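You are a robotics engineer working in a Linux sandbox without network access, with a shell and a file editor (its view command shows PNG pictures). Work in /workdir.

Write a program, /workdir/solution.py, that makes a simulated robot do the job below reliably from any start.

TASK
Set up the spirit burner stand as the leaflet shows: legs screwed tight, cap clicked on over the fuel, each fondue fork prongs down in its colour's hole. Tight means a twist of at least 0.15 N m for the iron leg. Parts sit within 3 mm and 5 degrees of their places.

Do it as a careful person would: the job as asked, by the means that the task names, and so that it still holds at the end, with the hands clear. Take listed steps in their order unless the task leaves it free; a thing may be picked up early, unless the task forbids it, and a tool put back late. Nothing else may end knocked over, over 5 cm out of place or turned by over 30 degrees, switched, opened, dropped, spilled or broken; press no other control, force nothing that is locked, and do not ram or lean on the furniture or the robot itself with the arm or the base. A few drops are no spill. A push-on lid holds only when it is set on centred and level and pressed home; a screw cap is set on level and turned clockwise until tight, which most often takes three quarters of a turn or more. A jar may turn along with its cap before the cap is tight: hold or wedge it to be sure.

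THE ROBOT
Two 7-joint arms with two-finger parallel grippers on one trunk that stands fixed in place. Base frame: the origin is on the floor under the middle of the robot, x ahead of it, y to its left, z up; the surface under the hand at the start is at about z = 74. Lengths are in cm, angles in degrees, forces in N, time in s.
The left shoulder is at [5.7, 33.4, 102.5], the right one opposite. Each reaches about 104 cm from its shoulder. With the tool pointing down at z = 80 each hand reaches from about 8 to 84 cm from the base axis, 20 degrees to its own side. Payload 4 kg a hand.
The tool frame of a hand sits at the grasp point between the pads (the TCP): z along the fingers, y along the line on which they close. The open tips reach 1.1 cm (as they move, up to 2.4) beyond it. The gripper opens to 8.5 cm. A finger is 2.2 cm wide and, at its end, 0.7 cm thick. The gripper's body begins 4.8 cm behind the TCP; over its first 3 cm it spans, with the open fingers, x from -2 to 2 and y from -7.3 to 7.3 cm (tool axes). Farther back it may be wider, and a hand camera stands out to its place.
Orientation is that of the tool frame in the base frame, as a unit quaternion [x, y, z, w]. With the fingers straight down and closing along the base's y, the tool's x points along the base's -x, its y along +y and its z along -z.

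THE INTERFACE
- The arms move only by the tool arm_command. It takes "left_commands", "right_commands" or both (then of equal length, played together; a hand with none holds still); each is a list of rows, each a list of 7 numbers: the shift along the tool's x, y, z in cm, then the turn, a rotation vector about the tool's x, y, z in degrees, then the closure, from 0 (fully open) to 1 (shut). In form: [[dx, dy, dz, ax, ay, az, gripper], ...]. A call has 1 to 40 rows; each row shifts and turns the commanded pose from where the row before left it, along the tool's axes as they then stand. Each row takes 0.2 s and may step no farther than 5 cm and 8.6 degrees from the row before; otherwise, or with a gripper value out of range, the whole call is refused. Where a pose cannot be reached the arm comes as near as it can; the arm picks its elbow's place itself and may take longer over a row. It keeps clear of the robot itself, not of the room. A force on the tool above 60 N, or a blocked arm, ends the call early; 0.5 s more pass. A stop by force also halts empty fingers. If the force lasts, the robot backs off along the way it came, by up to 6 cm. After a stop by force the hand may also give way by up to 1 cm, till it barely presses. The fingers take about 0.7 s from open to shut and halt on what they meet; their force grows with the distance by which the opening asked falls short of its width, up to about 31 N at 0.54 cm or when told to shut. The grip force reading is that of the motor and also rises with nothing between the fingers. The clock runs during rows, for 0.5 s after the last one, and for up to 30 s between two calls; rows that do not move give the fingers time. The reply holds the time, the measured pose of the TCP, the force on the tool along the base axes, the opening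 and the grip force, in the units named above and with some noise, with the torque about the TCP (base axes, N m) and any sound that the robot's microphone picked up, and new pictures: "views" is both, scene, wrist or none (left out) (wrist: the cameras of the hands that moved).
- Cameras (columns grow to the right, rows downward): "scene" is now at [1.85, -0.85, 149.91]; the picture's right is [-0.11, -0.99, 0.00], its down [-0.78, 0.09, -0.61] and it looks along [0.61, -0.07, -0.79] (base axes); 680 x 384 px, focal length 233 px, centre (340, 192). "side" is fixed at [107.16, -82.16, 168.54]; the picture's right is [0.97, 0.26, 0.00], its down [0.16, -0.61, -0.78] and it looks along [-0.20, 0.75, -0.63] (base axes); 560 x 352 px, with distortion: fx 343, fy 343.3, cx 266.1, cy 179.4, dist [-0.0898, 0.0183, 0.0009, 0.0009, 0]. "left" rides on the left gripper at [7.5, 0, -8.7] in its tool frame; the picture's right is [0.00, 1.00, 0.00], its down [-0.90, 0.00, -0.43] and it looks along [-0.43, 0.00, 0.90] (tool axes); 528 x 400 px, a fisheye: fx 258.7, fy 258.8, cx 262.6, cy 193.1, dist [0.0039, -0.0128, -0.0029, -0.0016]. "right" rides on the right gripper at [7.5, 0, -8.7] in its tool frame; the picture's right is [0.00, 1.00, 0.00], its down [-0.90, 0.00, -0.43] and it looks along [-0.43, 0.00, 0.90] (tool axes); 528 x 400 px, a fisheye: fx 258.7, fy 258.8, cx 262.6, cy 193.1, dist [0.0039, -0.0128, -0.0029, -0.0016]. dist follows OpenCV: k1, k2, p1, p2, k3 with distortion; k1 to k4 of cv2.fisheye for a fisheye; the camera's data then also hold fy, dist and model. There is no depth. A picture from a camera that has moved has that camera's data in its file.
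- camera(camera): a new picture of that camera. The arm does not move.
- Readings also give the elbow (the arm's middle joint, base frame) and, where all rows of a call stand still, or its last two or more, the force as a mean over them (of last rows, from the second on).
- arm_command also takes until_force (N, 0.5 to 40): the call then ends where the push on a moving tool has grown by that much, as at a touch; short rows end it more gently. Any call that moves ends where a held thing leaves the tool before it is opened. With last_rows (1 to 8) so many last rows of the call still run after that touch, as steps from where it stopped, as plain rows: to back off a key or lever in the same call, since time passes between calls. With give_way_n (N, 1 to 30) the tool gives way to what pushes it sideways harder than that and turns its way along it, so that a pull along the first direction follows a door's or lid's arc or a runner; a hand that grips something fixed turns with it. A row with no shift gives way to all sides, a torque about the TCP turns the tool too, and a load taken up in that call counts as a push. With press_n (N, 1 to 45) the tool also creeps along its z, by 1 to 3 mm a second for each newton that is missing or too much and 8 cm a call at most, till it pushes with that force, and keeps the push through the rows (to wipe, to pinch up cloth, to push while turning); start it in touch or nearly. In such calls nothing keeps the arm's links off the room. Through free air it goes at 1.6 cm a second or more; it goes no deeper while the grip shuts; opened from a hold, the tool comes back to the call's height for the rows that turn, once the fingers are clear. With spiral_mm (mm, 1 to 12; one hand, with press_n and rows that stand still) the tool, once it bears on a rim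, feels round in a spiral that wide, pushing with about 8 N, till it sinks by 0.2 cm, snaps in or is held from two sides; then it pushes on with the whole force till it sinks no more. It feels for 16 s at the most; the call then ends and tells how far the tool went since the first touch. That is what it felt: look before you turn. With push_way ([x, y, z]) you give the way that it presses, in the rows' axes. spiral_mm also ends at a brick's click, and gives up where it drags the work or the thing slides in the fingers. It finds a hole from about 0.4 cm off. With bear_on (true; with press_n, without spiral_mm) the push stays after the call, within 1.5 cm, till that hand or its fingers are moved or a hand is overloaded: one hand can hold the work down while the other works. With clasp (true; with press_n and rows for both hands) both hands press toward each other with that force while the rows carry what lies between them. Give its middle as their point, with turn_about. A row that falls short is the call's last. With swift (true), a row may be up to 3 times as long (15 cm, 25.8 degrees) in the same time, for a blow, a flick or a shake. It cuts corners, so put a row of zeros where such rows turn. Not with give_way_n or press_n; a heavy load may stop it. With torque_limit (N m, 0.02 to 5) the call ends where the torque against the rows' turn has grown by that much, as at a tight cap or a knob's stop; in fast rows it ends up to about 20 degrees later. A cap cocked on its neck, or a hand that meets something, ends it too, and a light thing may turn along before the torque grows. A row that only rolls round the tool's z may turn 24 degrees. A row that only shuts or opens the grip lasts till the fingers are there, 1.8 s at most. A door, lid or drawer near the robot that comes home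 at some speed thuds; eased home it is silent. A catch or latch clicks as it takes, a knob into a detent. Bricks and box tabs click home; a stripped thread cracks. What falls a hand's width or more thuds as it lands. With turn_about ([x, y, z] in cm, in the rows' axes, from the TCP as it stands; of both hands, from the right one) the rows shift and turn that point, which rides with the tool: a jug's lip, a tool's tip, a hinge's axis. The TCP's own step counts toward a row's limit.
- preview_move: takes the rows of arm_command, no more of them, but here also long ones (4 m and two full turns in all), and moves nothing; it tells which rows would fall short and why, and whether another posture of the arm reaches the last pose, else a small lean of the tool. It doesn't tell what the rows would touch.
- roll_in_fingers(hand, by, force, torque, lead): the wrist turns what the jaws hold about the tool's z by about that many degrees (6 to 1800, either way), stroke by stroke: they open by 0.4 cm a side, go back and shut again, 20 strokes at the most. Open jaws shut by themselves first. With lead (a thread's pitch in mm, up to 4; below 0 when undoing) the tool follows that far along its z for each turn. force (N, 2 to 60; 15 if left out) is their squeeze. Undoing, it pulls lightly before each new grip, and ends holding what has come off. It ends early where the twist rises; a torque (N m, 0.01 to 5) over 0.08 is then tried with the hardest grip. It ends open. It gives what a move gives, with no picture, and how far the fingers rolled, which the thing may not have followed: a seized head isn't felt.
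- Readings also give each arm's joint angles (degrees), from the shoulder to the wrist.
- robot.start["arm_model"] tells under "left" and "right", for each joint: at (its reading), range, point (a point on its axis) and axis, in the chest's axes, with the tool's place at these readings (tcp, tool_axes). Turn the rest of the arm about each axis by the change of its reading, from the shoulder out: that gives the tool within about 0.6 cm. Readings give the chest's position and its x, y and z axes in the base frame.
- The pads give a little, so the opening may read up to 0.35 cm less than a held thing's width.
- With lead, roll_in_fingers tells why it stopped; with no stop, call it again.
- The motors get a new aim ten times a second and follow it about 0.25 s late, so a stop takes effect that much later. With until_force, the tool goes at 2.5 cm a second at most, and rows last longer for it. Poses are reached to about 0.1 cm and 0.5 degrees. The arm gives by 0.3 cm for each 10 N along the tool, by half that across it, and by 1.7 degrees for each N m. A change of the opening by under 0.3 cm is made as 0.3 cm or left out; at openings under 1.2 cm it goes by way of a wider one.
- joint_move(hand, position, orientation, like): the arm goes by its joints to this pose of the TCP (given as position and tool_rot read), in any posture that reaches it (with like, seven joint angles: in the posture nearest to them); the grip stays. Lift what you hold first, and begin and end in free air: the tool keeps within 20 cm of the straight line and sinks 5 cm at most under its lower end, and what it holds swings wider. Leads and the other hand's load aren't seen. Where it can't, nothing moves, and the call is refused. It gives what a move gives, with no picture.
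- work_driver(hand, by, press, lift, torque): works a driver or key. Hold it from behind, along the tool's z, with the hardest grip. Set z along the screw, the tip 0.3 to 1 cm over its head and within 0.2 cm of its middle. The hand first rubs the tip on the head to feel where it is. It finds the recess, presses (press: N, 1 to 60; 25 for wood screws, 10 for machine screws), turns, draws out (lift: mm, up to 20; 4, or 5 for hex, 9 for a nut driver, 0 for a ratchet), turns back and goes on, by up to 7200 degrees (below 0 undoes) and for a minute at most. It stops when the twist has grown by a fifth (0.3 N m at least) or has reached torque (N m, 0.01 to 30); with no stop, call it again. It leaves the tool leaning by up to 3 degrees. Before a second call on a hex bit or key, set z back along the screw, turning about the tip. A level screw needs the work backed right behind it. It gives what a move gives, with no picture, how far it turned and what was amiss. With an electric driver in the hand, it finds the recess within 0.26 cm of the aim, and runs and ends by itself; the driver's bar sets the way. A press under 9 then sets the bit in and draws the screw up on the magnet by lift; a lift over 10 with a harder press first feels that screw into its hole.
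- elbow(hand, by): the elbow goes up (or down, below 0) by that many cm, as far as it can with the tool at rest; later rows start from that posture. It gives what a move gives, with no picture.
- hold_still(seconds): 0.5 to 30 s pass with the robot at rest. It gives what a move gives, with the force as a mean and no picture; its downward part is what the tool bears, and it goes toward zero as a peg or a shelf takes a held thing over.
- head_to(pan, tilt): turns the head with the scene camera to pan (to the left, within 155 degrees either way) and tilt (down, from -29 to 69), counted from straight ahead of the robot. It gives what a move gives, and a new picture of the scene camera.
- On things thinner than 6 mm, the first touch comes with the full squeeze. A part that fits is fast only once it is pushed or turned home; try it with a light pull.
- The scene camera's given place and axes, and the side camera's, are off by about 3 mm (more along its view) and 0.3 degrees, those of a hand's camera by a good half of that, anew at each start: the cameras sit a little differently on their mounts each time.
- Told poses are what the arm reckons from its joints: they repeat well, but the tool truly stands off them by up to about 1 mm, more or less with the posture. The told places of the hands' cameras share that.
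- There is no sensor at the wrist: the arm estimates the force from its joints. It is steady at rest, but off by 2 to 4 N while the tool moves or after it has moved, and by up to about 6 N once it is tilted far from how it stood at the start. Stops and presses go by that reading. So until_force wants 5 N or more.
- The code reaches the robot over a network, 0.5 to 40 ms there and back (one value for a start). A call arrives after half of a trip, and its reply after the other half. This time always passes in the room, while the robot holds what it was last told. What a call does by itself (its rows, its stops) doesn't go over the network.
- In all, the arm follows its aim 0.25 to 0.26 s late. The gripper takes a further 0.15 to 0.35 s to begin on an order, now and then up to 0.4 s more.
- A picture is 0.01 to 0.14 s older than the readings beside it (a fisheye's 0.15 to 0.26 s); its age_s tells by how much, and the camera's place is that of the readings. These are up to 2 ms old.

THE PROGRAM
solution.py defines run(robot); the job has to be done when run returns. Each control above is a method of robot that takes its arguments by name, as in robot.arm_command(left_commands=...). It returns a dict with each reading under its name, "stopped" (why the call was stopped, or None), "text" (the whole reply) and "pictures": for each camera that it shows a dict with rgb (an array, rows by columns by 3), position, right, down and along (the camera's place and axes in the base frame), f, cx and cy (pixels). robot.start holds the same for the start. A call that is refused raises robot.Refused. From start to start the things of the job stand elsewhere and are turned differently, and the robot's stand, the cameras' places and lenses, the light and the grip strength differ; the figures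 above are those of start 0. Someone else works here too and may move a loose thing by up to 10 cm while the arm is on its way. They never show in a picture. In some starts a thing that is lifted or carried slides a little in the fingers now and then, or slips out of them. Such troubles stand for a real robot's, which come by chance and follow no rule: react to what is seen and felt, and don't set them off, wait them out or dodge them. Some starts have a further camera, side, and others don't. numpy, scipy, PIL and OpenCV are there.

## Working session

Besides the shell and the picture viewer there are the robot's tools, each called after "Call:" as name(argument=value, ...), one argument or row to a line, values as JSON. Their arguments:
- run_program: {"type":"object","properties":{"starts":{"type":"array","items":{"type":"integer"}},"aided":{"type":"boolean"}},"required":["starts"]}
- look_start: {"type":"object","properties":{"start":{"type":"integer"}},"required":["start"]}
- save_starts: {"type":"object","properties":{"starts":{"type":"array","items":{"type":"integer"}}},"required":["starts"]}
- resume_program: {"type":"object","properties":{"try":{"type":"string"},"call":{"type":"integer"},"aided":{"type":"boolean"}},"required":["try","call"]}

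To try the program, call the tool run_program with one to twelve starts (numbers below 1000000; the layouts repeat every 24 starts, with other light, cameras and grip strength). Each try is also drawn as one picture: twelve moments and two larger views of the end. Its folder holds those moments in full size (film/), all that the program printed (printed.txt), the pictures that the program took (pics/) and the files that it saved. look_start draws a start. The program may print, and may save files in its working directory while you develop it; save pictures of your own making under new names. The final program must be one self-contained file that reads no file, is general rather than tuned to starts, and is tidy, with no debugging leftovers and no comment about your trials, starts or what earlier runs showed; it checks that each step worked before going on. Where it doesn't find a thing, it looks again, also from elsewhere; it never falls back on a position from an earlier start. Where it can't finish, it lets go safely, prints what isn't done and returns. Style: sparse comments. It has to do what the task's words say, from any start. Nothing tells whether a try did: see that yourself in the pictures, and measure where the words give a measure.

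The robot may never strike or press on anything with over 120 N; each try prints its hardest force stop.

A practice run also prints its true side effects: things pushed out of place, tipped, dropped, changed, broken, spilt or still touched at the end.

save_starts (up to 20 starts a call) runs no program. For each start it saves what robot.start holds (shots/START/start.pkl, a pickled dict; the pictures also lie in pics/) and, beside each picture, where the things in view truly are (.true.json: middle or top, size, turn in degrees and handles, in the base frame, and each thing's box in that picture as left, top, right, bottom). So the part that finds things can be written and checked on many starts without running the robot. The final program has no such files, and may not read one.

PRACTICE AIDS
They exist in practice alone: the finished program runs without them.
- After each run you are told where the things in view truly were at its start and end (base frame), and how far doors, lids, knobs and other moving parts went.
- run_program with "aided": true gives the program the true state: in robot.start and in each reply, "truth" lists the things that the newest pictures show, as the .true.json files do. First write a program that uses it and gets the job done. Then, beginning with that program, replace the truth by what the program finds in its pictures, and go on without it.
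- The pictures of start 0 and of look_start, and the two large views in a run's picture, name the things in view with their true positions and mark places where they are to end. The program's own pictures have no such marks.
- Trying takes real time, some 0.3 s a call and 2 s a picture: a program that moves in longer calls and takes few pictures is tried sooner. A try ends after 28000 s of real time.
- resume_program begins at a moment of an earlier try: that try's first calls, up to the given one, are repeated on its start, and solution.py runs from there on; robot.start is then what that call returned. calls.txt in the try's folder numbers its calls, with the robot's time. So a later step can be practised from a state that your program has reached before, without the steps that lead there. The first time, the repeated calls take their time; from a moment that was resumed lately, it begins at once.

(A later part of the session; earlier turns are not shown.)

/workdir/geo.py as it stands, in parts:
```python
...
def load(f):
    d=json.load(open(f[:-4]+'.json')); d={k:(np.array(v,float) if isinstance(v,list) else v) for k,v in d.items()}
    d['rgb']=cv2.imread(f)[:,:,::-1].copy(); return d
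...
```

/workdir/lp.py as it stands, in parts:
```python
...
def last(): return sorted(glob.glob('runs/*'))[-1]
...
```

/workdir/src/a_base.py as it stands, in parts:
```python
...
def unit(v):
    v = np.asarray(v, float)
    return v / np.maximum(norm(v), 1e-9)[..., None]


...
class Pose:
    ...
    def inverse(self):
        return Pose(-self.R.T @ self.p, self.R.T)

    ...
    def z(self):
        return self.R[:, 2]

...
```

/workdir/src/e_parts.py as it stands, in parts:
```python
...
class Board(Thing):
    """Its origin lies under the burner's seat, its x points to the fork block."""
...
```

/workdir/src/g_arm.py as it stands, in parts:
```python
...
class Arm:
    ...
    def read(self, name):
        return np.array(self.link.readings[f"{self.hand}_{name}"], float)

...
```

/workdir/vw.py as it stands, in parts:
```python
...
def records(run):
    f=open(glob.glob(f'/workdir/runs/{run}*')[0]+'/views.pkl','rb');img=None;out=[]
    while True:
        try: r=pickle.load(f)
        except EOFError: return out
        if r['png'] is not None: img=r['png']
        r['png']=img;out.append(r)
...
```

Call:
run_program(
  starts=[9,11,4,0,1,10,13,14],
  aided=true,
)

```text
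start 9: the program ran to its end; ended at 1761 s after 923 calls; force stops 0; side effects: none; picture: runs/025_start9/film.png
truly, at the start (base frame, cm): fondue board middle [59.8, -1.0, 77.5], turned 19.0 degrees; burner cup middle [48.2, 22.4, 75.2], turned -25.0 degrees; fuel tin middle [34.2, 25.0, 75.4], turned -77.0 degrees; pot ring middle [74.5, -37.3, 74.7], turned 173.0 degrees; small caquelon middle [47.4, -41.5, 77.4], turned 92.0 degrees; red dipping fork middle [67.4, 18.1, 76.1], turned 87.0 degrees; yellow dipping fork middle [67.6, 22.3, 76.1], turned 87.0 degrees; green dipping fork middle [67.9, 26.5, 76.1], turned 87.0 degrees; blue dipping fork middle [68.1, 30.7, 76.1], turned 87.0 degrees; iron leg middle [84.4, 0.0, 75.3], turned 58.0 degrees; iron leg middle [62.4, -33.8, 75.3], turned 97.0 degrees; iron leg middle [63.2, -19.6, 75.3], turned 159.0 degrees; burner cap middle [58.1, 38.5, 75.1], turned -177.0 degrees; leaflet middle [31.6, -5.8, 87.3], turned 91.0 degrees; fork rest middle [69.8, 24.3, 75.0], turned 87.0 degrees
truly, at the end (base frame, cm): fondue board middle [59.7, -1.1, 77.5], turned 20.0 degrees; burner cup middle [56.2, -2.4, 77.2], turned -35.0 degrees; fuel tin middle [56.3, -2.3, 77.8], turned -103.0 degrees; pot ring middle [56.1, -2.3, 85.3], turned 140.0 degrees; small caquelon middle [55.0, -5.6, 88.9], turned -110.0 degrees; red dipping fork middle [71.8, -4.1, 86.9], turned 1.0 degrees; yellow dipping fork middle [70.5, -0.3, 86.9], turned 5.0 degrees; green dipping fork middle [69.1, 3.8, 87.0], turned 5.0 degrees; blue dipping fork middle [67.8, 7.6, 87.0], turned 5.0 degrees; iron leg middle [52.1, -7.2, 80.7], turned -91.0 degrees; iron leg middle [54.0, 3.7, 80.7], turned 140.0 degrees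; iron leg middle [62.5, -3.5, 80.7], turned -61.0 degrees; burner cap middle [56.2, -2.4, 78.5], turned 144.0 degrees
1691 s: the blue fork is not seen in its place
end 1761 s, cpu 56 s, calls 923

start 11: the program ran to its end; ended at 1774 s after 937 calls; force stops 0; side effects: none; picture: runs/025_start11/film.png
truly, at the start (base frame, cm): fondue board middle [52.0, 9.5, 77.5], turned 162.0 degrees; burner cup middle [84.1, -13.0, 75.2], turned -133.0 degrees; fuel tin middle [49.1, -28.7, 75.4], turned -110.0 degrees; pot ring middle [47.5, 41.4, 74.7], turned -53.0 degrees; small caquelon middle [80.3, 59.3, 77.4], turned 114.0 degrees; red dipping fork middle [66.2, -7.6, 76.1], turned -90.0 degrees; yellow dipping fork middle [66.1, -11.8, 76.1], turned -90.0 degrees; green dipping fork middle [66.1, -16.0, 76.1], turned -90.0 degrees; blue dipping fork middle [66.1, -20.2, 76.1], turned -90.0 degrees; iron leg middle [66.3, 40.7, 75.3], turned 81.0 degrees; iron leg middle [76.4, 24.2, 75.3], turned -157.0 degrees; iron leg middle [82.8, 40.9, 75.3], turned 155.0 degrees; burner cap middle [68.0, -33.1, 75.1], turned -137.0 degrees; fork rest middle [64.1, -13.8, 75.0], turned -90.0 degrees
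truly, at the end (base frame, cm): fondue board middle [52.0, 9.6, 77.5], turned 162.0 degrees; burner cup middle [55.5, 8.5, 77.2], turned -57.0 degrees; fuel tin middle [55.4, 8.6, 77.8], turned -82.0 degrees; pot ring middle [55.6, 8.5, 85.3], turned 42.0 degrees; small caquelon middle [58.6, 10.3, 88.9], turned 32.0 degrees; red dipping fork middle [44.0, 19.2, 87.0], turned 146.0 degrees; yellow dipping fork middle [42.6, 15.1, 87.0], turned 147.0 degrees; green dipping fork middle [41.5, 11.3, 87.0], turned 133.0 degrees; blue dipping fork middle [40.3, 7.7, 87.0], turned 132.0 degrees; iron leg middle [53.6, 2.4, 80.7], turned 69.0 degrees; iron leg middle [61.8, 9.8, 80.7], turned 78.0 degrees; iron leg middle [51.3, 13.2, 80.7], turned 78.0 degrees; burner cap middle [55.5, 8.5, 78.5], turned -95.0 degrees
1034 s: the pot ring slipped out of the fingers
1509 s: the blue fork is not seen in its place
1566 s: the blue fork is not where it was
1592 s: the blue fork is not where it was
1619 s: the blue fork has moved
1648 s: no way is found to bring the blue fork to its place
1683 s: no way is found to bring the blue fork to its place
1719 s: no way is found to bring the blue fork to its place
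1754 s: no way is found to bring the blue fork to its place
Not done: fit the blue fork; check the stand
end 1774 s, cpu 72 s, calls 937

start 4: the program ran to its end; ended at 1895 s after 953 calls; force stops 0; side effects: none; picture: runs/025_start4/film.png
truly, at the start (base frame, cm): fondue board middle [59.6, 3.6, 77.5], turned 99.0 degrees; burner cup middle [55.0, -43.0, 75.2], turned -16.0 degrees; fuel tin middle [76.5, -41.8, 75.4], turned -121.0 degrees; pot ring middle [42.6, 35.4, 74.7], turned -13.0 degrees; small caquelon middle [75.9, 34.2, 77.4], turned -88.0 degrees; red dipping fork middle [61.9, -17.4, 76.1], turned -83.0 degrees; yellow dipping fork middle [62.4, -21.6, 76.1], turned -83.0 degrees; green dipping fork middle [62.9, -25.8, 76.1], turned -83.0 degrees; blue dipping fork middle [63.4, -29.9, 76.1], turned -83.0 degrees; iron leg middle [31.8, 8.0, 75.3], turned 48.0 degrees; iron leg middle [57.6, 35.7, 75.3], turned -67.0 degrees; iron leg middle [76.9, 13.4, 75.3], turned 9.0 degrees; burner cap middle [82.4, -27.8, 75.1], turned 145.0 degrees; fork rest middle [60.6, -23.9, 75.0], turned -83.0 degrees
truly, at the end (base frame, cm): fondue board middle [59.7, 3.6, 77.5], turned 99.0 degrees; burner cup middle [60.3, -0.1, 77.2], turned 26.0 degrees; fuel tin middle [60.3, -0.1, 77.8], turned -77.0 degrees; pot ring middle [60.3, -0.1, 85.3], turned 99.0 degrees; small caquelon middle [63.3, -1.9, 88.9], turned -31.0 degrees; red dipping fork middle [64.6, 15.4, 87.0], turned 113.0 degrees; yellow dipping fork middle [60.6, 14.9, 87.0], turned 128.0 degrees; green dipping fork middle [56.5, 14.2, 87.0], turned 128.0 degrees; blue dipping fork middle [52.5, 13.7, 87.0], turned 144.0 degrees; iron leg middle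 [64.3, -5.1, 80.7], turned -124.0 degrees; iron leg middle [53.9, -1.1, 80.7], turned 43.0 degrees; iron leg middle [62.6, 5.8, 80.7], turned -74.0 degrees; burner cap middle [60.3, -0.1, 78.5], turned -146.0 degrees
277 s: the leg 1 slipped out of the fingers
1232 s: the caquelon slipped out of the fingers
1400 s: the yellow fork has moved
1671 s: the red fork is not seen in its place
1770 s: the blue fork is not seen in its place
1801 s: the red fork is not seen in its place
end 1895 s, cpu 62 s, calls 953

start 0: the program ran to its end; ended at 1695 s after 932 calls; force stops 0; side effects: none; picture: runs/025_start0/film.png
truly, at the start (base frame, cm): fondue board middle [65.8, 8.8, 77.5], turned -96.0 degrees; burner cup middle [77.0, -15.5, 75.2], turned -16.0 degrees; fuel tin middle [90.0, -22.5, 75.4], turned 110.0 degrees; pot ring middle [46.1, 37.6, 74.7], turned -126.0 degrees; small caquelon middle [80.3, 46.0, 77.4], turned -80.0 degrees; red dipping fork middle [58.4, -13.8, 76.1], turned -99.0 degrees; yellow dipping fork middle [57.7, -17.9, 76.1], turned -99.0 degrees; green dipping fork middle [57.1, -22.1, 76.1], turned -99.0 degrees; blue dipping fork middle [56.4, -26.2, 76.1], turned -99.0 degrees; iron leg middle [39.8, 18.7, 75.3], turned 48.0 degrees; iron leg middle [51.1, 5.3, 75.3], turned -99.0 degrees; iron leg middle [83.4, 14.3, 75.3], turned 69.0 degrees; burner cap middle [71.7, -33.8, 75.1], turned 92.0 degrees; fork rest middle [55.4, -19.7, 75.0], turned -99.0 degrees
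truly, at the end (base frame, cm): fondue board middle [64.6, 10.2, 77.5], turned -95.0 degrees; burner cup middle [65.0, 14.0, 77.2], turned 9.0 degrees; fuel tin middle [65.1, 14.0, 77.8], turned -76.0 degrees; pot ring middle [65.0, 14.0, 85.3], turned -95.0 degrees; small caquelon middle [62.5, 16.6, 88.9], turned 135.0 degrees; red dipping fork middle [58.6, 0.3, 87.0], turned 108.0 degrees; yellow dipping fork middle [61.7, -0.9, 87.0], turned -5.0 degrees; green dipping fork middle [65.7, -1.2, 87.0], turned -4.0 degrees; blue dipping fork middle [69.7, -1.6, 87.0], turned -5.0 degrees; iron leg middle [62.2, 19.8, 80.7], turned 78.0 degrees; iron leg middle [71.3, 13.4, 80.7], turned -133.0 degrees; iron leg middle [61.3, 8.7, 80.7], turned 108.0 degrees; burner cap middle [65.0, 14.0, 78.5], turned 69.0 degrees
386 s: the leg 1 has moved
1323 s: the red fork is not seen in its place
1640 s: the red fork is not seen in its place
end 1695 s, cpu 58 s, calls 931

start 1: the program ran to its end; ended at 2003 s after 1225 calls; force stops 0; side effects: none; picture: runs/025_start1/film.png
truly, at the start (base frame, cm): fondue board middle [58.1, -3.5, 77.5], turned -175.0 degrees; burner cup middle [50.7, 19.5, 75.2], turned 121.0 degrees; fuel tin middle [51.6, 28.1, 75.4], turned -75.0 degrees; pot ring middle [71.3, -48.2, 74.7], turned 60.0 degrees; small caquelon middle [40.2, -45.2, 77.4], turned -90.0 degrees; red dipping fork middle [68.8, 16.6, 76.1], turned 88.0 degrees; yellow dipping fork middle [68.9, 20.8, 76.1], turned 88.0 degrees; green dipping fork middle [69.1, 25.0, 76.1], turned 88.0 degrees; blue dipping fork middle [69.3, 29.2, 76.1], turned 88.0 degrees; iron leg middle [80.1, -8.3, 75.3], turned -12.0 degrees; iron leg middle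 [73.1, -30.0, 75.3], turned -171.0 degrees; iron leg middle [54.1, -51.4, 75.3], turned -11.0 degrees; burner cap middle [39.9, 30.8, 75.1], turned 67.0 degrees; leaflet middle [31.1, -9.5, 87.3], turned 90.0 degrees; fork rest middle [71.0, 22.9, 75.0], turned 88.0 degrees
truly, at the end (base frame, cm): fondue board middle [58.0, -3.8, 77.5], turned -176.0 degrees; burner cup middle [61.8, -3.6, 77.2], turned 108.0 degrees; fuel tin middle [61.8, -3.6, 77.8], turned -84.0 degrees; pot ring middle [61.6, -3.6, 85.3], turned 64.0 degrees; small caquelon middle [63.7, -0.8, 88.9], turned 53.0 degrees; red dipping fork middle [46.6, 1.0, 87.0], turned -26.0 degrees; yellow dipping fork middle [46.8, -2.0, 87.0], turned -147.0 degrees; green dipping fork middle [47.1, -6.0, 87.0], turned -147.0 degrees; blue dipping fork middle [47.3, -9.9, 87.0], turned -161.0 degrees; iron leg middle [56.0, -0.7, 80.7], turned -60.0 degrees; iron leg middle [67.1, -0.1, 80.7], turned -95.0 degrees; iron leg middle [62.1, -10.0, 80.7], turned -85.0 degrees; burner cap middle [61.8, -3.6, 78.5], turned 21.0 degrees
207 s: the burner cap has moved
1441 s: the green fork does not go into its place
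1693 s: the blue fork does not go into its place
1817 s: the blue fork does not go into its place
end 2003 s, cpu 79 s, calls 1225

start 10: the program ran to its end; ended at 1406 s after 751 calls; force stops 0; side effects: none; picture: runs/025_start10/film.png
truly, at the start (base frame, cm): fondue board middle [50.3, 3.5, 77.5], turned -115.0 degrees; burner cup middle [71.7, -27.7, 75.2], turned 24.0 degrees; fuel tin middle [79.3, -23.2, 75.4], turned -153.0 degrees; pot ring middle [57.6, 47.6, 74.7], turned -6.0 degrees; small caquelon middle [80.9, 42.5, 77.4], turned 85.0 degrees; red dipping fork middle [54.0, -17.5, 76.1], turned -85.0 degrees; yellow dipping fork middle [54.4, -21.7, 76.1], turned -85.0 degrees; green dipping fork middle [54.8, -25.8, 76.1], turned -85.0 degrees; blue dipping fork middle [55.2, -30.0, 76.1], turned -85.0 degrees; iron leg middle [72.7, 5.6, 75.3], turned 52.0 degrees; iron leg middle [52.0, 34.0, 75.3], turned 179.0 degrees; iron leg middle [71.9, 21.2, 75.3], turned -99.0 degrees; burner cap middle [62.2, -42.3, 75.1], turned -132.0 degrees; fork rest middle [52.6, -23.9, 75.0], turned -85.0 degrees
truly, at the end (base frame, cm): fondue board middle [50.3, 3.5, 77.5], turned -115.0 degrees; burner cup middle [51.9, 7.0, 77.2], turned 59.0 degrees; fuel tin middle [52.0, 7.0, 77.8], turned -74.0 degrees; pot ring middle [51.9, 6.9, 85.3], turned 5.0 degrees; small caquelon middle [50.3, 10.2, 88.9], turned 115.0 degrees; red dipping fork middle [40.8, -3.3, 87.0], turned 125.0 degrees; yellow dipping fork middle [43.4, -5.7, 87.0], turned -55.0 degrees; green dipping fork middle [47.1, -7.4, 87.0], turned -55.0 degrees; blue dipping fork middle [50.9, -9.1, 87.0], turned -40.0 degrees; iron leg middle [46.6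, 3.3, 80.7], turned 56.0 degrees; iron leg middle [51.3, 13.3, 80.7], turned 172.0 degrees; iron leg middle [57.7, 4.2, 80.7], turned 170.0 degrees; burner cap middle [51.9, 7.0, 78.5], turned -84.0 degrees
end 1406 s, cpu 33 s, calls 751

start 13: the program ran to its end; ended at 1846 s after 1036 calls; force stops 0; side effects: none; picture: runs/025_start13/film.png
truly, at the start (base frame, cm): fondue board middle [62.5, -0.9, 77.5], turned 87.0 degrees; burner cup middle [41.2, 29.8, 75.2], turned 167.0 degrees; fuel tin middle [75.5, 40.8, 75.4], turned -117.0 degrees; pot ring middle [79.4, -40.6, 74.7], turned -67.0 degrees; small caquelon middle [41.5, -39.5, 77.4], turned 84.0 degrees; red dipping fork middle [68.3, 17.7, 76.1], turned 89.0 degrees; yellow dipping fork middle [68.4, 21.9, 76.1], turned 89.0 degrees; green dipping fork middle [68.4, 26.1, 76.1], turned 89.0 degrees; blue dipping fork middle [68.5, 30.3, 76.1], turned 89.0 degrees; iron leg middle [85.6, -4.9, 75.3], turned -52.0 degrees; iron leg middle [75.1, -24.1, 75.3], turned -135.0 degrees; iron leg middle [56.9, -24.0, 75.3], turned -12.0 degrees; burner cap middle [46.2, -2.2, 75.1], turned -125.0 degrees; leaflet middle [31.1, -4.5, 87.3], turned 90.0 degrees
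truly, at the end (base frame, cm): fondue board middle [62.4, -1.0, 77.5], turned 87.0 degrees; burner cup middle [62.3, -4.7, 77.2], turned 128.0 degrees; fuel tin middle [62.2, -4.7, 77.8], turned -165.0 degrees; pot ring middle [62.2, -4.6, 85.3], turned -33.0 degrees; small caquelon middle [64.8, -7.2, 88.9], turned -43.0 degrees; red dipping fork middle [69.7, 9.6, 87.0], turned 102.0 degrees; yellow dipping fork middle [65.7, 10.0, 87.0], turned 116.0 degrees; green dipping fork middle [61.7, 10.2, 87.0], turned 117.0 degrees; blue dipping fork middle [57.6, 10.4, 87.0], turned 117.0 degrees; iron leg middle [55.8, -4.3, 80.7], turned -11.0 degrees; iron leg middle [65.7, 0.7, 80.7], turned -79.0 degrees; iron leg middle [65.1, -10.4, 80.7], turned -58.0 degrees; burner cap middle [62.3, -4.7, 78.5], turned -146.0 degrees
116 s: the burner cup has moved
1660 s: the red fork is not seen in its place
1750 s: the yellow fork is not seen in its place
1775 s: the red fork is not seen in its place
end 1846 s, cpu 80 s, calls 1036

start 14: the program ran to its end; ended at 1532 s after 831 calls; force stops 0; side effects: none; picture: runs/025_start14/film.png
truly, at the start (base frame, cm): fondue board middle [52.4, 1.9, 77.5], turned -82.0 degrees; burner cup middle [74.9, -7.6, 75.2], turned -117.0 degrees; fuel tin middle [71.6, -20.1, 75.4], turned -73.0 degrees; pot ring middle [47.4, 36.9, 74.7], turned -154.0 degrees; small caquelon middle [83.0, 41.2, 77.4], turned -87.0 degrees; red dipping fork middle [55.6, -18.4, 76.1], turned -99.0 degrees; yellow dipping fork middle [55.0, -22.6, 76.1], turned -99.0 degrees; green dipping fork middle [54.3, -26.7, 76.1], turned -99.0 degrees; blue dipping fork middle [53.7, -30.9, 76.1], turned -99.0 degrees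; iron leg middle [39.2, 21.9, 75.3], turned -29.0 degrees; iron leg middle [67.9, 13.9, 75.3], turned -102.0 degrees; iron leg middle [70.5, 3.4, 75.3], turned 25.0 degrees; burner cap middle [79.6, -33.4, 75.1], turned -138.0 degrees; fork rest middle [52.7, -24.3, 75.0], turned -99.0 degrees
truly, at the end (base frame, cm): fondue board middle [52.2, 2.0, 77.5], turned -83.0 degrees; burner cup middle [51.7, 5.8, 77.2], turned -49.0 degrees; fuel tin middle [51.7, 5.8, 77.8], turned -41.0 degrees; pot ring middle [51.8, 5.7, 85.3], turned -83.0 degrees; small caquelon middle [48.8, 7.5, 88.9], turned 147.0 degrees; red dipping fork middle [47.2, -8.7, 87.0], turned -159.0 degrees; yellow dipping fork middle [51.2, -9.4, 87.0], turned -38.0 degrees; green dipping fork middle [55.3, -9.0, 87.0], turned -23.0 degrees; blue dipping fork middle [59.4, -8.4, 87.0], turned -8.0 degrees; iron leg middle [58.0, 6.5, 80.7], turned 58.0 degrees; iron leg middle [49.2, -0.2, 80.7], turned -108.0 degrees; iron leg middle [47.8, 10.8, 80.7], turned 115.0 degrees; burner cap middle [51.7, 5.8, 78.5], turned -38.0 degrees
1467 s: the red fork is not seen in its place
end 1532 s, cpu 45 s, calls 831
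```

```bash
cd /workdir && for s in 11 0 13; do echo "== $s"; grep -n -B9 "not seen" runs/025_start$s/log.txt | cut -c1-150 | head -42; done; cat vw.py
```

```text
== 11
328-[1467s c797]     fit blue fork hand 0.32/72 [-0.02 -0.06 -0.23 -0.48  2.16 -0.01] sd [0.15 0.03 0.23 0.3  7.43 0.5 ]
329-[1467s c797]     fit blue fork hand 0.52/61 [ 0.   -0.02  0.76 -0.32  2.35  0.01] sd [0.15 0.03 0.07 0.35 7.76 0.5 ]
330-[1467s c797]     fit blue fork hand 0.37/54 [ 0.   -0.02  0.32 -0.23  0.86  0.01] sd [0.15 0.03 0.13 0.36 7.92 0.5 ]
331-[1467s c797]     fit board aim 0.89/446 [-0.01 -0.   -0.   -0.   -0.   -0.04] sd [0.01 0.02 0.   0.   0.   0.09]
332-[1480s c803]   LOWERED blue fork -0.02 off [0.02 0.04] F [ 1.8 -0.3 -1.4]
333-[1485s c808]   locate blue fork True 0.64/146 at [41.87  9.09 93.55] by [2.06 2.03 0.  ] 7.6deg
334-[1495s c815]   locate blue fork False 0.23/120 at [40.09  6.66 93.55] by [ 0.13 -0.42  0.  ] 0.6deg
335-[1501s c818]   locate blue fork False 0.31/137 at [40.23  6.64 93.55] by [ 0.32 -0.43 -0.  ] 0.5deg
336-[1509s c821]   locate blue fork False 0.39/142 at [40.5   7.57 93.55] by [ 0.47  0.3  -0.  ] 0.6deg
337:[1509s c821] !! 1509 s: the blue fork is not seen in its place
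== 0
248-[1282s c684]     fit red fork hand 0.47/72 [-0.02 -0.06 -0.27 -0.39 -1.14 -0.03] sd [0.15 0.02 0.21 0.19 6.22 0.5 ]
249-[1282s c684]     fit red fork hand 0.66/61 [-0.01 -0.05  0.8  -0.38  1.33 -0.02] sd [0.15 0.02 0.07 0.2  6.78 0.5 ]
250-[1282s c684]     fit red fork hand 0.44/57 [-0.   -0.05  0.98 -0.4   2.08  0.  ] sd [0.15 0.02 0.1  0.21 7.28 0.5 ]
251-[1282s c684]     fit board aim 0.92/451 [-0.01 -0.01 -0.    0.    0.   -0.01] sd [0.02 0.01 0.   0.   0.   0.09]
252-[1296s c691]   LOWERED red fork -0.02 off [ 0.13 -0.02] F [1.1 4.3 9.9]
253-[1301s c696]   locate red fork True 0.73/122 at [60.28  1.05 93.55] by [2.72 1.22 0.  ] 1.0deg
254-[1310s c702]   locate red fork False 0.47/120 at [58.82  0.27 93.55] by [ 1.01  0.45 -0.  ] 2.7deg
255-[1315s c705]   locate red fork False 0.15/136 at [58.2  -0.2  93.55] by [ 0.37 -0.1  -0.  ] 0.3deg
256-[1323s c708]   locate red fork False 0.01/143 at [57.76  0.   93.55] by [ 0.04 -0.05  0.  ] 0.1deg
257:[1323s c708] !! 1323 s: the red fork is not seen in its place
--
319-[1609s c881]   LOWERED blue fork -0.04 off [ 0.05 -0.14] F [1.1 1.9 4.2]
320-[1614s c886]   locate blue fork True 0.75/146 at [69.75 -1.76 93.55] by [ 0.03 -0.83 -0.  ] 3.9deg
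321-[1614s c886] DONE blue fork [15.33  6.09  2.05] 0.0 lean 0.0
322-[1622s c892]   locate caquelon True 0.91/205 at [64.95 14.09 91.32] by [-0.07  0.16  0.  ] 0.3deg
323-[1622s c892] DONE caquelon [-0.16 -0.08 11.32] -130.3 lean 0.0
324-[1622s c892]   locate red fork False 0.12/116 at [58.43  1.51 93.55] by [ 0.63  1.52 -0.  ] 0.5deg
325-[1626s c895]   locate red fork False 0.39/120 at [57.39 -0.31 93.55] by [-0.44 -0.22 -0.  ] 0.3deg
326-[1631s c898]   locate red fork False 0.14/135 at [57.7  -0.47 93.55] by [-0.14 -0.34 -0.  ] 0.4deg
327-[1640s c901]   locate red fork False 0.36/143 at [57.25  0.16 93.55] by [-0.37  0.24 -0.  ] 1.8deg
328:[1640s c901] !! 1640 s: the red fork is not seen in its place
== 13
306-[1628s c922]   LOWERED blue fork 0.01 off [ 0.18 -0.06] F [ 2.6 -2.3 -0.2]
307-[1633s c927]   locate blue fork True 0.89/103 at [57.82 10.34 93.55] by [0.81 0.35 0.  ] 4.4deg
308-[1633s c927] DONE blue fork [14.89  5.21  2.05] -60.0 lean 0.0
309-[1641s c932]   locate caquelon True 0.82/205 at [62.32 -4.84 91.32] by [ 0.07 -0.07  0.  ] 0.1deg
310-[1641s c932] DONE caquelon [-0.07 -0.08 11.32] -129.9 lean 0.0
311-[1641s c932]   locate red fork False 0.49/143 at [69.96  9.45 93.55] by [0.86 0.11 0.  ] 0.1deg
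312-[1645s c935]   locate red fork False 0.47/120 at [69.38  9.49 93.55] by [ 0.29  0.11 -0.  ] 1.0deg
313-[1655s c939]   locate red fork False 0.34/143 at [69.92  9.62 93.55] by [0.89 0.16 0.  ] 1.1deg
314-[1660s c942]   locate red fork False 0.12/145 at [68.98  9.44 93.55] by [-0.06 -0.04 -0.  ] 0.4deg
315:[1660s c942] !! 1660 s: the red fork is not seen in its place
--
317-[1672s c948] DONE caquelon [-0.07 -0.07 11.32] -130.0 lean 0.0
318-[1680s c952] survey unsure: [('board', [63.0, 0.0]), ('red fork', [69.0, 9.0])] missing: []
319-[1691s c959]   locate board True 0.66/87 at [62.66  0.41 76.  ] by [ 0.12  0.2  -0.  ] 0.2deg
320-[1701s c965]   locate red fork True 0.70/120 at [68.15  8.99 93.55] by [-0.89 -0.49  0.  ] 2.8deg
321-[1701s c965] DONE red fork [13.87 -5.01  2.05] -75.1 lean 0.0
322-[1704s c968]   locate yellow fork False 0.40/123 at [65.53  9.7  93.55] by [ 0.46  0.01 -0.  ] 2.8deg
323-[1711s c971]   locate yellow fork False 0.30/145 at [65.8  10.05 93.55] by [ 0.83  0.48 -0.  ] 1.8deg
324-[1741s c979]   locate yellow fork False 0.33/144 at [65.91 10.   93.55] by [0.88 0.36 0.  ] 0.8deg
325-[1750s c983]   locate yellow fork False 0.17/137 at [64.8   9.66 93.55] by [-0.36  0.    0.  ] 1.2deg
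326:[1750s c983] !! 1750 s: the yellow fork is not seen in its place
327-[1758s c989]   locate caquelon True 0.86/205 at [62.32 -4.81 91.32] by [ 0.07 -0.04  0.  ] 0.2deg
328-[1758s c989] DONE caquelon [-0.04 -0.08 11.32] -129.8 lean 0.0
329-[1758s c989]   locate red fork False 0.44/143 at [69.93  9.46 93.55] by [ 0.83  0.11 -0.  ] 0.5deg
330-[1762s c992]   locate red fork False 0.42/121 at [69.33  9.64 93.55] by [0.24 0.22 0.  ] 5.7deg
331-[1770s c996]   locate red fork False 0.33/143 at [69.9   9.6  93.55] by [0.89 0.16 0.  ] 1.2deg
332-[1775s c999]   locate red fork False 0.14/145 at [68.97  9.4  93.55] by [-0.07 -0.05  0.  ] 1.1deg
333:[1775s c999] !! 1775 s: the red fork is not seen in its place
from lib import *
def records(run):
    f=open(glob.glob(f'/workdir/runs/{run}*')[0]+'/views.pkl','rb');img=None;out=[]
    while True:
        try: r=pickle.load(f)
        except EOFError: return out
        if r['png'] is not None: img=r['png']
        r['png']=img;out.append(r)
def view_of(r,mask=True):
    v=View.__new__(View);v.rgb=cv2.imdecode(r['png'],1).astype(np.float32);v.pose=Pose(*r['cam']);v.tool=Pose(*r['tool']);v.focal,v.centre,v.lens=r['lens'];v.free=cv2.imdecode(r['free'],0);return v
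def world_of(r):
    w=World()
    for t in w.things:
        if t.name in r['world']: t.pose=Pose(*r['world'][t.name]);t.sure=True
    return w,[t for t in w.things if t.name==r['name']][0]
def draw(v,pose,edges,found,label,px=480,full=False,gain=1.3):
    E=pose@edges[:,:3];found=np.zeros(len(E),bool) if found is None or len(found)!=len(E) else found
    P=v.project(E) if len(E) else np.array([[264,200.]]);c=(P.min(0)+P.max(0))/2;r=int(np.ptp(P,axis=0).max()/2*1.15+14)
    if full or r>170: c,r=(264,264),264
    S=max(1,round(px/2/r));im=show(v,[],S,gain)
    cs,_=cv2.findContours(cv2.resize(v.free,None,fx=S,fy=S,interpolation=cv2.INTER_NEAREST),cv2.RETR_LIST,cv2.CHAIN_APPROX_NONE);cv2.drawContours(im,cs,-1,(255,120,0),1)
    for u,k in zip(P,found): x,y=np.round((u+.5)*S-1).astype(int);cv2.rectangle(im,(x,y),(x+1,y+1),(0,255,0) if k else (0,0,255),-1)
    im=np.pad(im,((300*S,)*2,(300*S,)*2,(0,0)));x,y=((np.array(c)-r+300)*S).astype(int);im=cv2.resize(im[y:y+2*r*S,x:x+2*r*S],(px,px),interpolation=cv2.INTER_AREA)
    cv2.putText(im,label,(4,16),0,.5,(0,255,255),1);return im
if __name__=='__main__':
    R=records(sys.argv[1]);ims=[]
    for a in sys.argv[2:]:
        full=a.endswith('f');n,_,name=a.rstrip('f').partition(':')
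        rs=[r for r in R if r['n']==int(n) and name in r['name']]
        r=rs[-1] if name else rs[0]
        ims.append(draw(view_of(r),Pose(*r['pose']),r['edges'],r['found'],f"{r['n']} {r['name']} {r['score']:.2f}",480 if len(sys.argv)>5 else 640,full))
    mont(ims,'v/a.png',min(4,len(ims)))
```

```bash
cd /workdir && python vw.py 025_start11 808:blue 815:blue 818:blue 821:blue && cp v/a.png v/b.png && python vw.py 025_start0 696:red 702:red 705:red 708:red && python -c "
import cv2,numpy as np
a,b=cv2.imread('v/a.png'),cv2.imread('v/b.png');cv2.imwrite('v/a.png',np.vstack([b,a]))"
```

```text
(no output)
```

View /workdir/v/a.png

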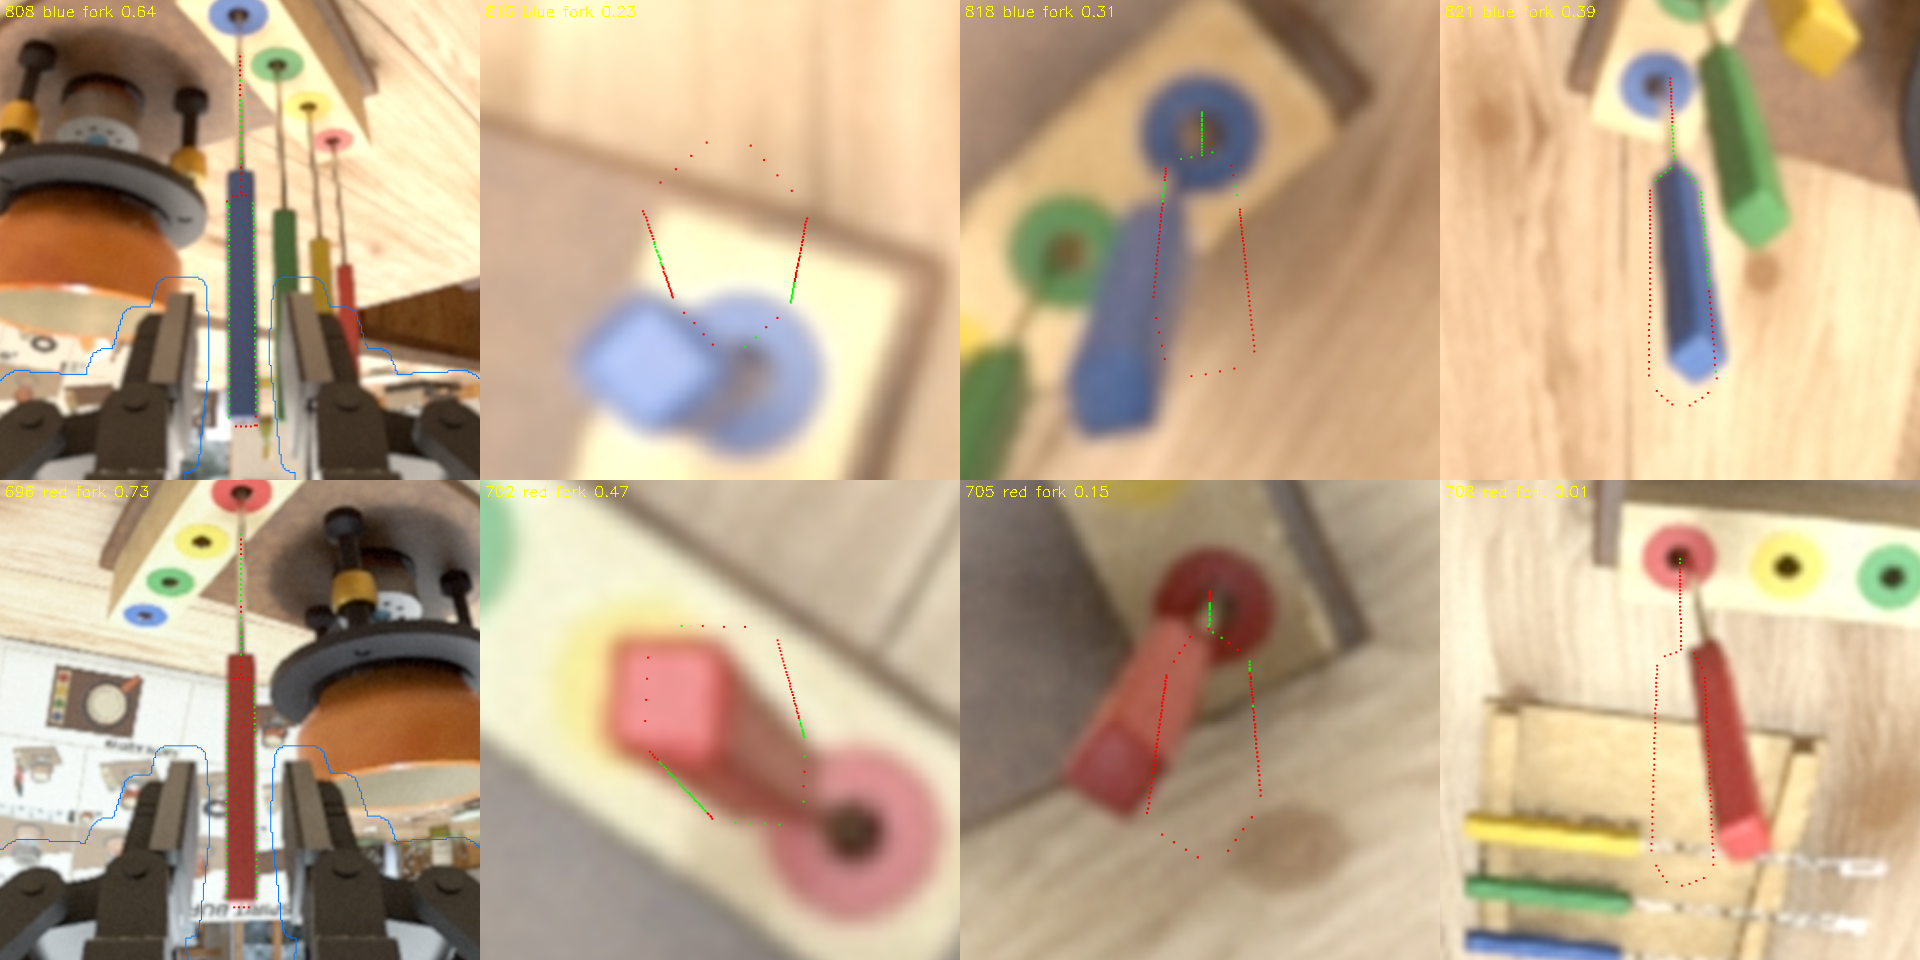

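```bash
cd /workdir && cat > t20.py <<'EOF'
from vw import *
for d in sorted(glob.glob(f'runs/{sys.argv[1]}_*')):
    R=records(d[5:]+'/../'+d[5:]) if False else None
    f=open(d+'/views.pkl','rb');last={}
    while True:
        try: r=pickle.load(f)
        except EOFError: break
        for t in r['truth'] or []: last[t['name']]=t
    print(d[5:],[(n.split()[0],t['tilt']) for n,t in last.items() if 'dipping' in n or 'caq' in n or 'ring' in n])
print(last['red dipping fork'])
EOF
python t20.py 025; python t20.py 024
```

```text
025_start0 [('pot', 0), ('small', 0), ('red', 5), ('yellow', 3), ('green', 3), ('blue', 3)]
025_start1 [('pot', 0), ('small', 0), ('red', 3), ('yellow', 3), ('green', 3), ('blue', 3)]
025_start10 [('pot', 0), ('small', 0), ('red', 3), ('yellow', 3), ('green', 2), ('blue', 2)]
025_start11 [('pot', 0), ('small', 0), ('red', 3), ('yellow', 1), ('green', 2), ('blue', 3)]
025_start13 [('pot', 0), ('small', 0), ('red', 4), ('yellow', 4), ('green', 4), ('blue', 3)]
025_start14 [('pot', 0), ('small', 0), ('red', 5), ('yellow', 3), ('green', 3), ('blue', 2)]
025_start4 [('pot', 0), ('small', 0), ('red', 4), ('yellow', 4), ('green', 3), ('blue', 3)]
025_start9 [('pot', 0), ('small', 0), ('red', 7), ('yellow', 7), ('green', 4), ('blue', 3)]
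{'name': 'red dipping fork', 'centre': [71.8, -4.1, 86.9], 'size': [1.1, 1.1, 22.0], 'yaw': 1.0, 'tilt': 7, 'foot_top_z': [75.9, 97.9]}
024_start11 [('pot', 0), ('small', 0), ('red', 90), ('yellow', 90), ('green', 90), ('blue', 90)]
024_start12 [('pot', 0), ('small', 0), ('red', 5), ('yellow', 7), ('green', 5), ('blue', 7)]
024_start3 [('pot', 0), ('small', 0), ('red', 5), ('yellow', 3), ('green', 4), ('blue', 7)]
024_start5 [('pot', 0), ('small', 0), ('red', 4), ('yellow', 6), ('green', 6), ('blue', 2)]
024_start6 [('pot', 0), ('small', 0), ('red', 4), ('yellow', 6), ('green', 6), ('blue', 2)]
024_start7 [('pot', 0), ('small', 0), ('red', 7), ('yellow', 1), ('green', 7), ('blue', 2)]
024_start8 [('pot', 0), ('small', 0), ('red', 5), ('yellow', 3), ('green', 4), ('blue', 7)]
024_start9 [('pot', 0), ('small', 0), ('red', 7), ('yellow', 0), ('green', 90), ('blue', 90)]
{'name': 'red dipping fork', 'centre': [71.8, -2.2, 86.9], 'size': [1.1, 1.1, 22.0], 'yaw': 3.0, 'tilt': 7, 'foot_top_z': [76.0, 97.9]}
```

```bash
cd /workdir && cat > t21.py <<'EOF'
from vw import *
for d in sorted(glob.glob(f'runs/{sys.argv[1]}_*')):
    f=open(d+'/views.pkl','rb');R=[]
    while True:
        try: r=pickle.load(f)
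        except EOFError: break
        r.pop('png');r.pop('free');R.append(r)
    log=open(d+'/log.txt').read().split('\n')
    for l in log:
        if 'LOWERED' in l and 'fork' in l:
            n=int(l.split(' c')[1].split(']')[0]);name=l.split('LOWERED ')[1].split(' fork')[0]
            r=[r for r in R if r['n']<n and r['name']=='board'][-1]
            p=Pose(*r['world'][name+' fork']);t=[t for t in r['truth'] if t['name'].startswith(name)]
            if p.z[2]<.9 or not t: continue
            t=t[0];off=p.inverse()@np.array(t['centre'])
            nx=[r2 for r2 in R if r2['n']>n and r2['name']==name+' fork'][0];t2=[t for t in nx['truth'] if t['name'].startswith(name)]
            hole=Pose(*r['world']['board'])@Board.holes[name]
            end=((np.array(t2[0]['centre'])-hole)@p.R)[:2].round(1).tolist()+[t2[0]['tilt']] if t2 else None
            print(d[9:],n,name,'err',(off-[0,0,11]).round(2),'tilt true',t['tilt'],'est %.1f'%np.degrees(p.z@unit(p.R[:,0]*[1,1,0])),'|',l.split('fork')[1].split('off')[0],l.split('F')[1],'end',end)
EOF
python t21.py 025
```

```text
start0 691 red err [-0.01  0.01  0.01] tilt true 1 est -0.2 |  -0.02   [1.1 4.3 9.9] end [1.0, -0.0, 4]
start0 771 yellow err [-0.03 -0.09 -0.01] tilt true 0 est 0.4 |  0.00   [-0.8  2.1  3.9] end [0.6, 0.0, 2]
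start0 819 green err [ 0.09  0.04 -0.1 ] tilt true 0 est 0.2 |  5.05   [-0.4  2.3  4. ] end [0.0, 0.0, 1]
start0 831 green err [ 0.03  0.05 -0.07] tilt true 1 est 0.0 |  0.05   [0.6 1.6 6. ] end [0.6, 0.0, 3]
start0 881 blue err [-0.07  0.06 -0.01] tilt true 1 est -0.0 |  -0.04   [1.1 1.9 4.2] end [0.7, 0.0, 3]
start1 632 red err [-0.06 -0.03 -0.1 ] tilt true 0 est -0.1 |  -0.00   [ 1.3 -1.2  1.6] end [0.6, 0.1, 2]
start1 713 yellow err [-0.06 -0.04  0.06] tilt true 0 est 0.8 |  -0.06   [-0.5  2.   3.3] end [0.4, -0.1, 2]
start1 798 green err [ 0.09 -0.05 -0.01] tilt true 1 est 1.4 |  4.98   [0.4 1.6 3.8] end [-0.2, 0.0, 2]
start1 810 green err [ 0.22 -0.04 -0.  ] tilt true 2 est 1.0 |  4.99   [-0.8  1.3  1.8] end [0.1, -0.1, 3]
start1 822 green err [ 0.14 -0.02 -0.04] tilt true 2 est 0.5 |  4.97   [1.  0.3 2.6] end [16.9, -11.6, 87]
start1 837 green err [ 0.14 -0.02 -0.04] tilt true 2 est 0.5 |  0.20   [-1.3  1.3  0.9] end [16.9, -11.7, 90]
start1 891 green err [ 0.11 -0.01 -0.02] tilt true 1 est 0.2 |  -0.00   [-1.   0.8  2.7] end [0.6, -0.1, 3]
start1 975 blue err [-0.06 -0.02 -0.08] tilt true 1 est 0.0 |  4.97   [0.3 0.7 2.7] end [0.0, 0.1, 1]
start1 987 blue err [ 0.03  0.01 -0.08] tilt true 1 est 0.4 |  5.00   [-0.8  1.3  3. ] end [-0.1, -0.1, 1]
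start1 999 blue err [ 0.04 -0.   -0.08] tilt true 3 est 0.0 |  4.95   [-0.2  1.4  3. ] end [20.2, -13.8, 87]
start1 1016 blue err [ 0.04 -0.   -0.08] tilt true 3 est 0.0 |  0.10   [-1.6  0.3  2.6] end [20.2, -13.9, 90]
start1 1066 blue err [ 0.12  0.   -0.04] tilt true 0 est 0.5 |  5.02   [-0.4  1.7  3.3] end [-0.1, -0.0, 1]
start1 1078 blue err [ 0.14 -0.02 -0.01] tilt true 1 est -0.0 |  5.00   [0.6 1.1 2.7] end [0.2, -0.1, 1]
start1 1090 blue err [ 0.16  0.02 -0.03] tilt true 1 est 0.6 |  5.01   [0.5 1.6 4.4] end [-16.6, -11.3, 89]
start1 1105 blue err [ 0.16  0.02 -0.03] tilt true 1 est 0.6 |  0.19   [-2.2  1.1  2.7] end [-16.6, -11.3, 90]
start1 1143 blue err [ 0.16  0.02 -0.03] tilt true 1 est 0.6 |  -0.50   [-1.1  0.4  1.9] end [-22.6, -13.5, 90]
start1 1180 blue err [ 0.02 -0.06 -0.06] tilt true 1 est -0.2 |  4.97   [-0.2  1.8  2.7] end [0.0, 0.1, 0]
start1 1192 blue err [ 0.22 -0.01 -0.07] tilt true 2 est 0.6 |  4.99   [-0.9  1.   0.8] end [0.0, 0.1, 2]
start1 1204 blue err [ 0.12 -0.03 -0.08] tilt true 2 est -2.7 |  0.02   [-0.3  0.4  2.7] end [1.0, 0.0, 3]
start10 586 red err [-0.02  0.07  0.01] tilt true 1 est 0.5 |  -0.06   [ 2.5 -0.4 -2.8] end [0.6, -0.0, 2]
start10 638 yellow err [ 0.22  0.03 -0.05] tilt true 0 est 0.1 |  0.04   [-2.5 -0.7  1.2] end [0.6, -0.0, 3]
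start10 687 green err [ 0.08  0.06 -0.03] tilt true 1 est -0.2 |  -0.03   [-2.3  0.3 10.4] end [0.7, 0.0, 2]
start10 737 blue err [ 0.05  0.01 -0.03] tilt true 1 est -0.2 |  -0.06   [-0.8 -2.1  7.5] end [0.5, 0.0, 2]
start11 662 red err [ 0.03  0.07 -0.05] tilt true 0 est 0.2 |  -0.00   [1.1 0.2 1.1] end [0.8, -0.0, 3]
start11 710 yellow err [-0.19 -0.    0.06] tilt true 2 est -0.4 |  -0.12   [ 1.4 -0.7  0.5] end [0.6, -0.0, 1]
start11 757 green err [-0.   -0.02 -0.03] tilt true 1 est -0.1 |  -0.05   [ 2.4 -0.2 -0.9] end [0.6, -0.0, 2]
start11 803 blue err [-0.01 -0.08 -0.11] tilt true 1 est -0.9 |  -0.02   [ 1.8 -0.3 -1.4] end [0.9, 0.2, 3]
start13 664 red err [ 0.07  0.1  -0.05] tilt true 0 est -0.2 |  4.95   [ 1.4 -3.6 -1.8] end [0.1, 0.1, 0]
start13 677 red err [ 0.02  0.09 -0.06] tilt true 0 est 0.2 |  0.04   [ 1.1 -2.3  7.2] end [0.7, 0.1, 3]
start13 760 yellow err [-0.25  0.09  0.06] tilt true 1 est -0.0 |  -0.11   [ 0.2 -2.1  7.7] end [0.8, 0.0, 4]
start13 840 green err [ 0.17  0.13 -0.11] tilt true 1 est 0.1 |  0.07   [ 3.  -3.2 -0.1] end [0.7, 0.1, 4]
start13 922 blue err [ 0.01  0.16 -0.09] tilt true 1 est 0.2 |  0.01   [ 2.6 -2.3 -0.2] end [0.7, 0.1, 3]
start14 617 red err [-0.2  -0.    0.17] tilt true 2 est 0.5 |  -0.20   [1.2 0.5 2. ] end [0.7, 0.0, 4]
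start14 664 yellow err [-0.13  0.05 -0.04] tilt true 1 est -0.0 |  4.99   [-1.7  0.2 -0.4] end [-0.1, -0.0, 1]
start14 677 yellow err [-0.15  0.09  0.01] tilt true 1 est 0.2 |  -0.00   [-1.9 -0.7  0. ] end [0.3, 0.0, 2]
start14 728 green err [-0.16  0.07 -0.04] tilt true 0 est 0.0 |  0.02   [-3.   2.6  9.5] end [0.5, 0.1, 3]
start14 778 blue err [-0.31  0.09  0.04] tilt true 1 est 0.3 |  -0.06   [-2.   1.7  1.2] end [0.3, 0.1, 2]
start4 662 red err [-0.14 -0.04  0.02] tilt true 1 est -0.2 |  -0.06   [-0.8  0.7  6.1] end [0.7, 0.1, 3]
start4 730 yellow err [ 0.06  0.01 -0.09] tilt true 0 est -0.3 |  0.03   [ 0.  -0.3 -3.4] end [0.8, 0.0, 4]
start4 777 green err [-0.16  0.05 -0.04] tilt true 1 est -0.0 |  -0.07   [ 0.9 -1.5 -3.9] end [0.6, 0.0, 2]
start4 827 blue err [ 0.02  0.02 -0.13] tilt true 1 est -0.1 |  0.13   [ 2.4 -2.  -3.3] end [0.7, -0.1, 3]
start9 622 red err [-0.15 -0.05  0.05] tilt true 1 est -0.4 |  -0.13   [-0.4 -3.4  3.8] end [1.3, -0.0, 7]
start9 705 yellow err [0.02 0.13 0.  ] tilt true 1 est -0.2 |  -0.11   [-0.1 -1.1  6.6] end [1.2, -0.0, 7]
start9 786 green err [ 0.13  0.06 -0.03] tilt true 0 est 0.5 |  -0.06   [-1.   1.1  8.9] end [0.8, -0.0, 4]
start9 866 blue err [ 0.28  0.04 -0.02] tilt true 1 est -0.5 |  0.02   [ 0.  -0.4  0.7] end [0.9, 0.0, 3]
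```

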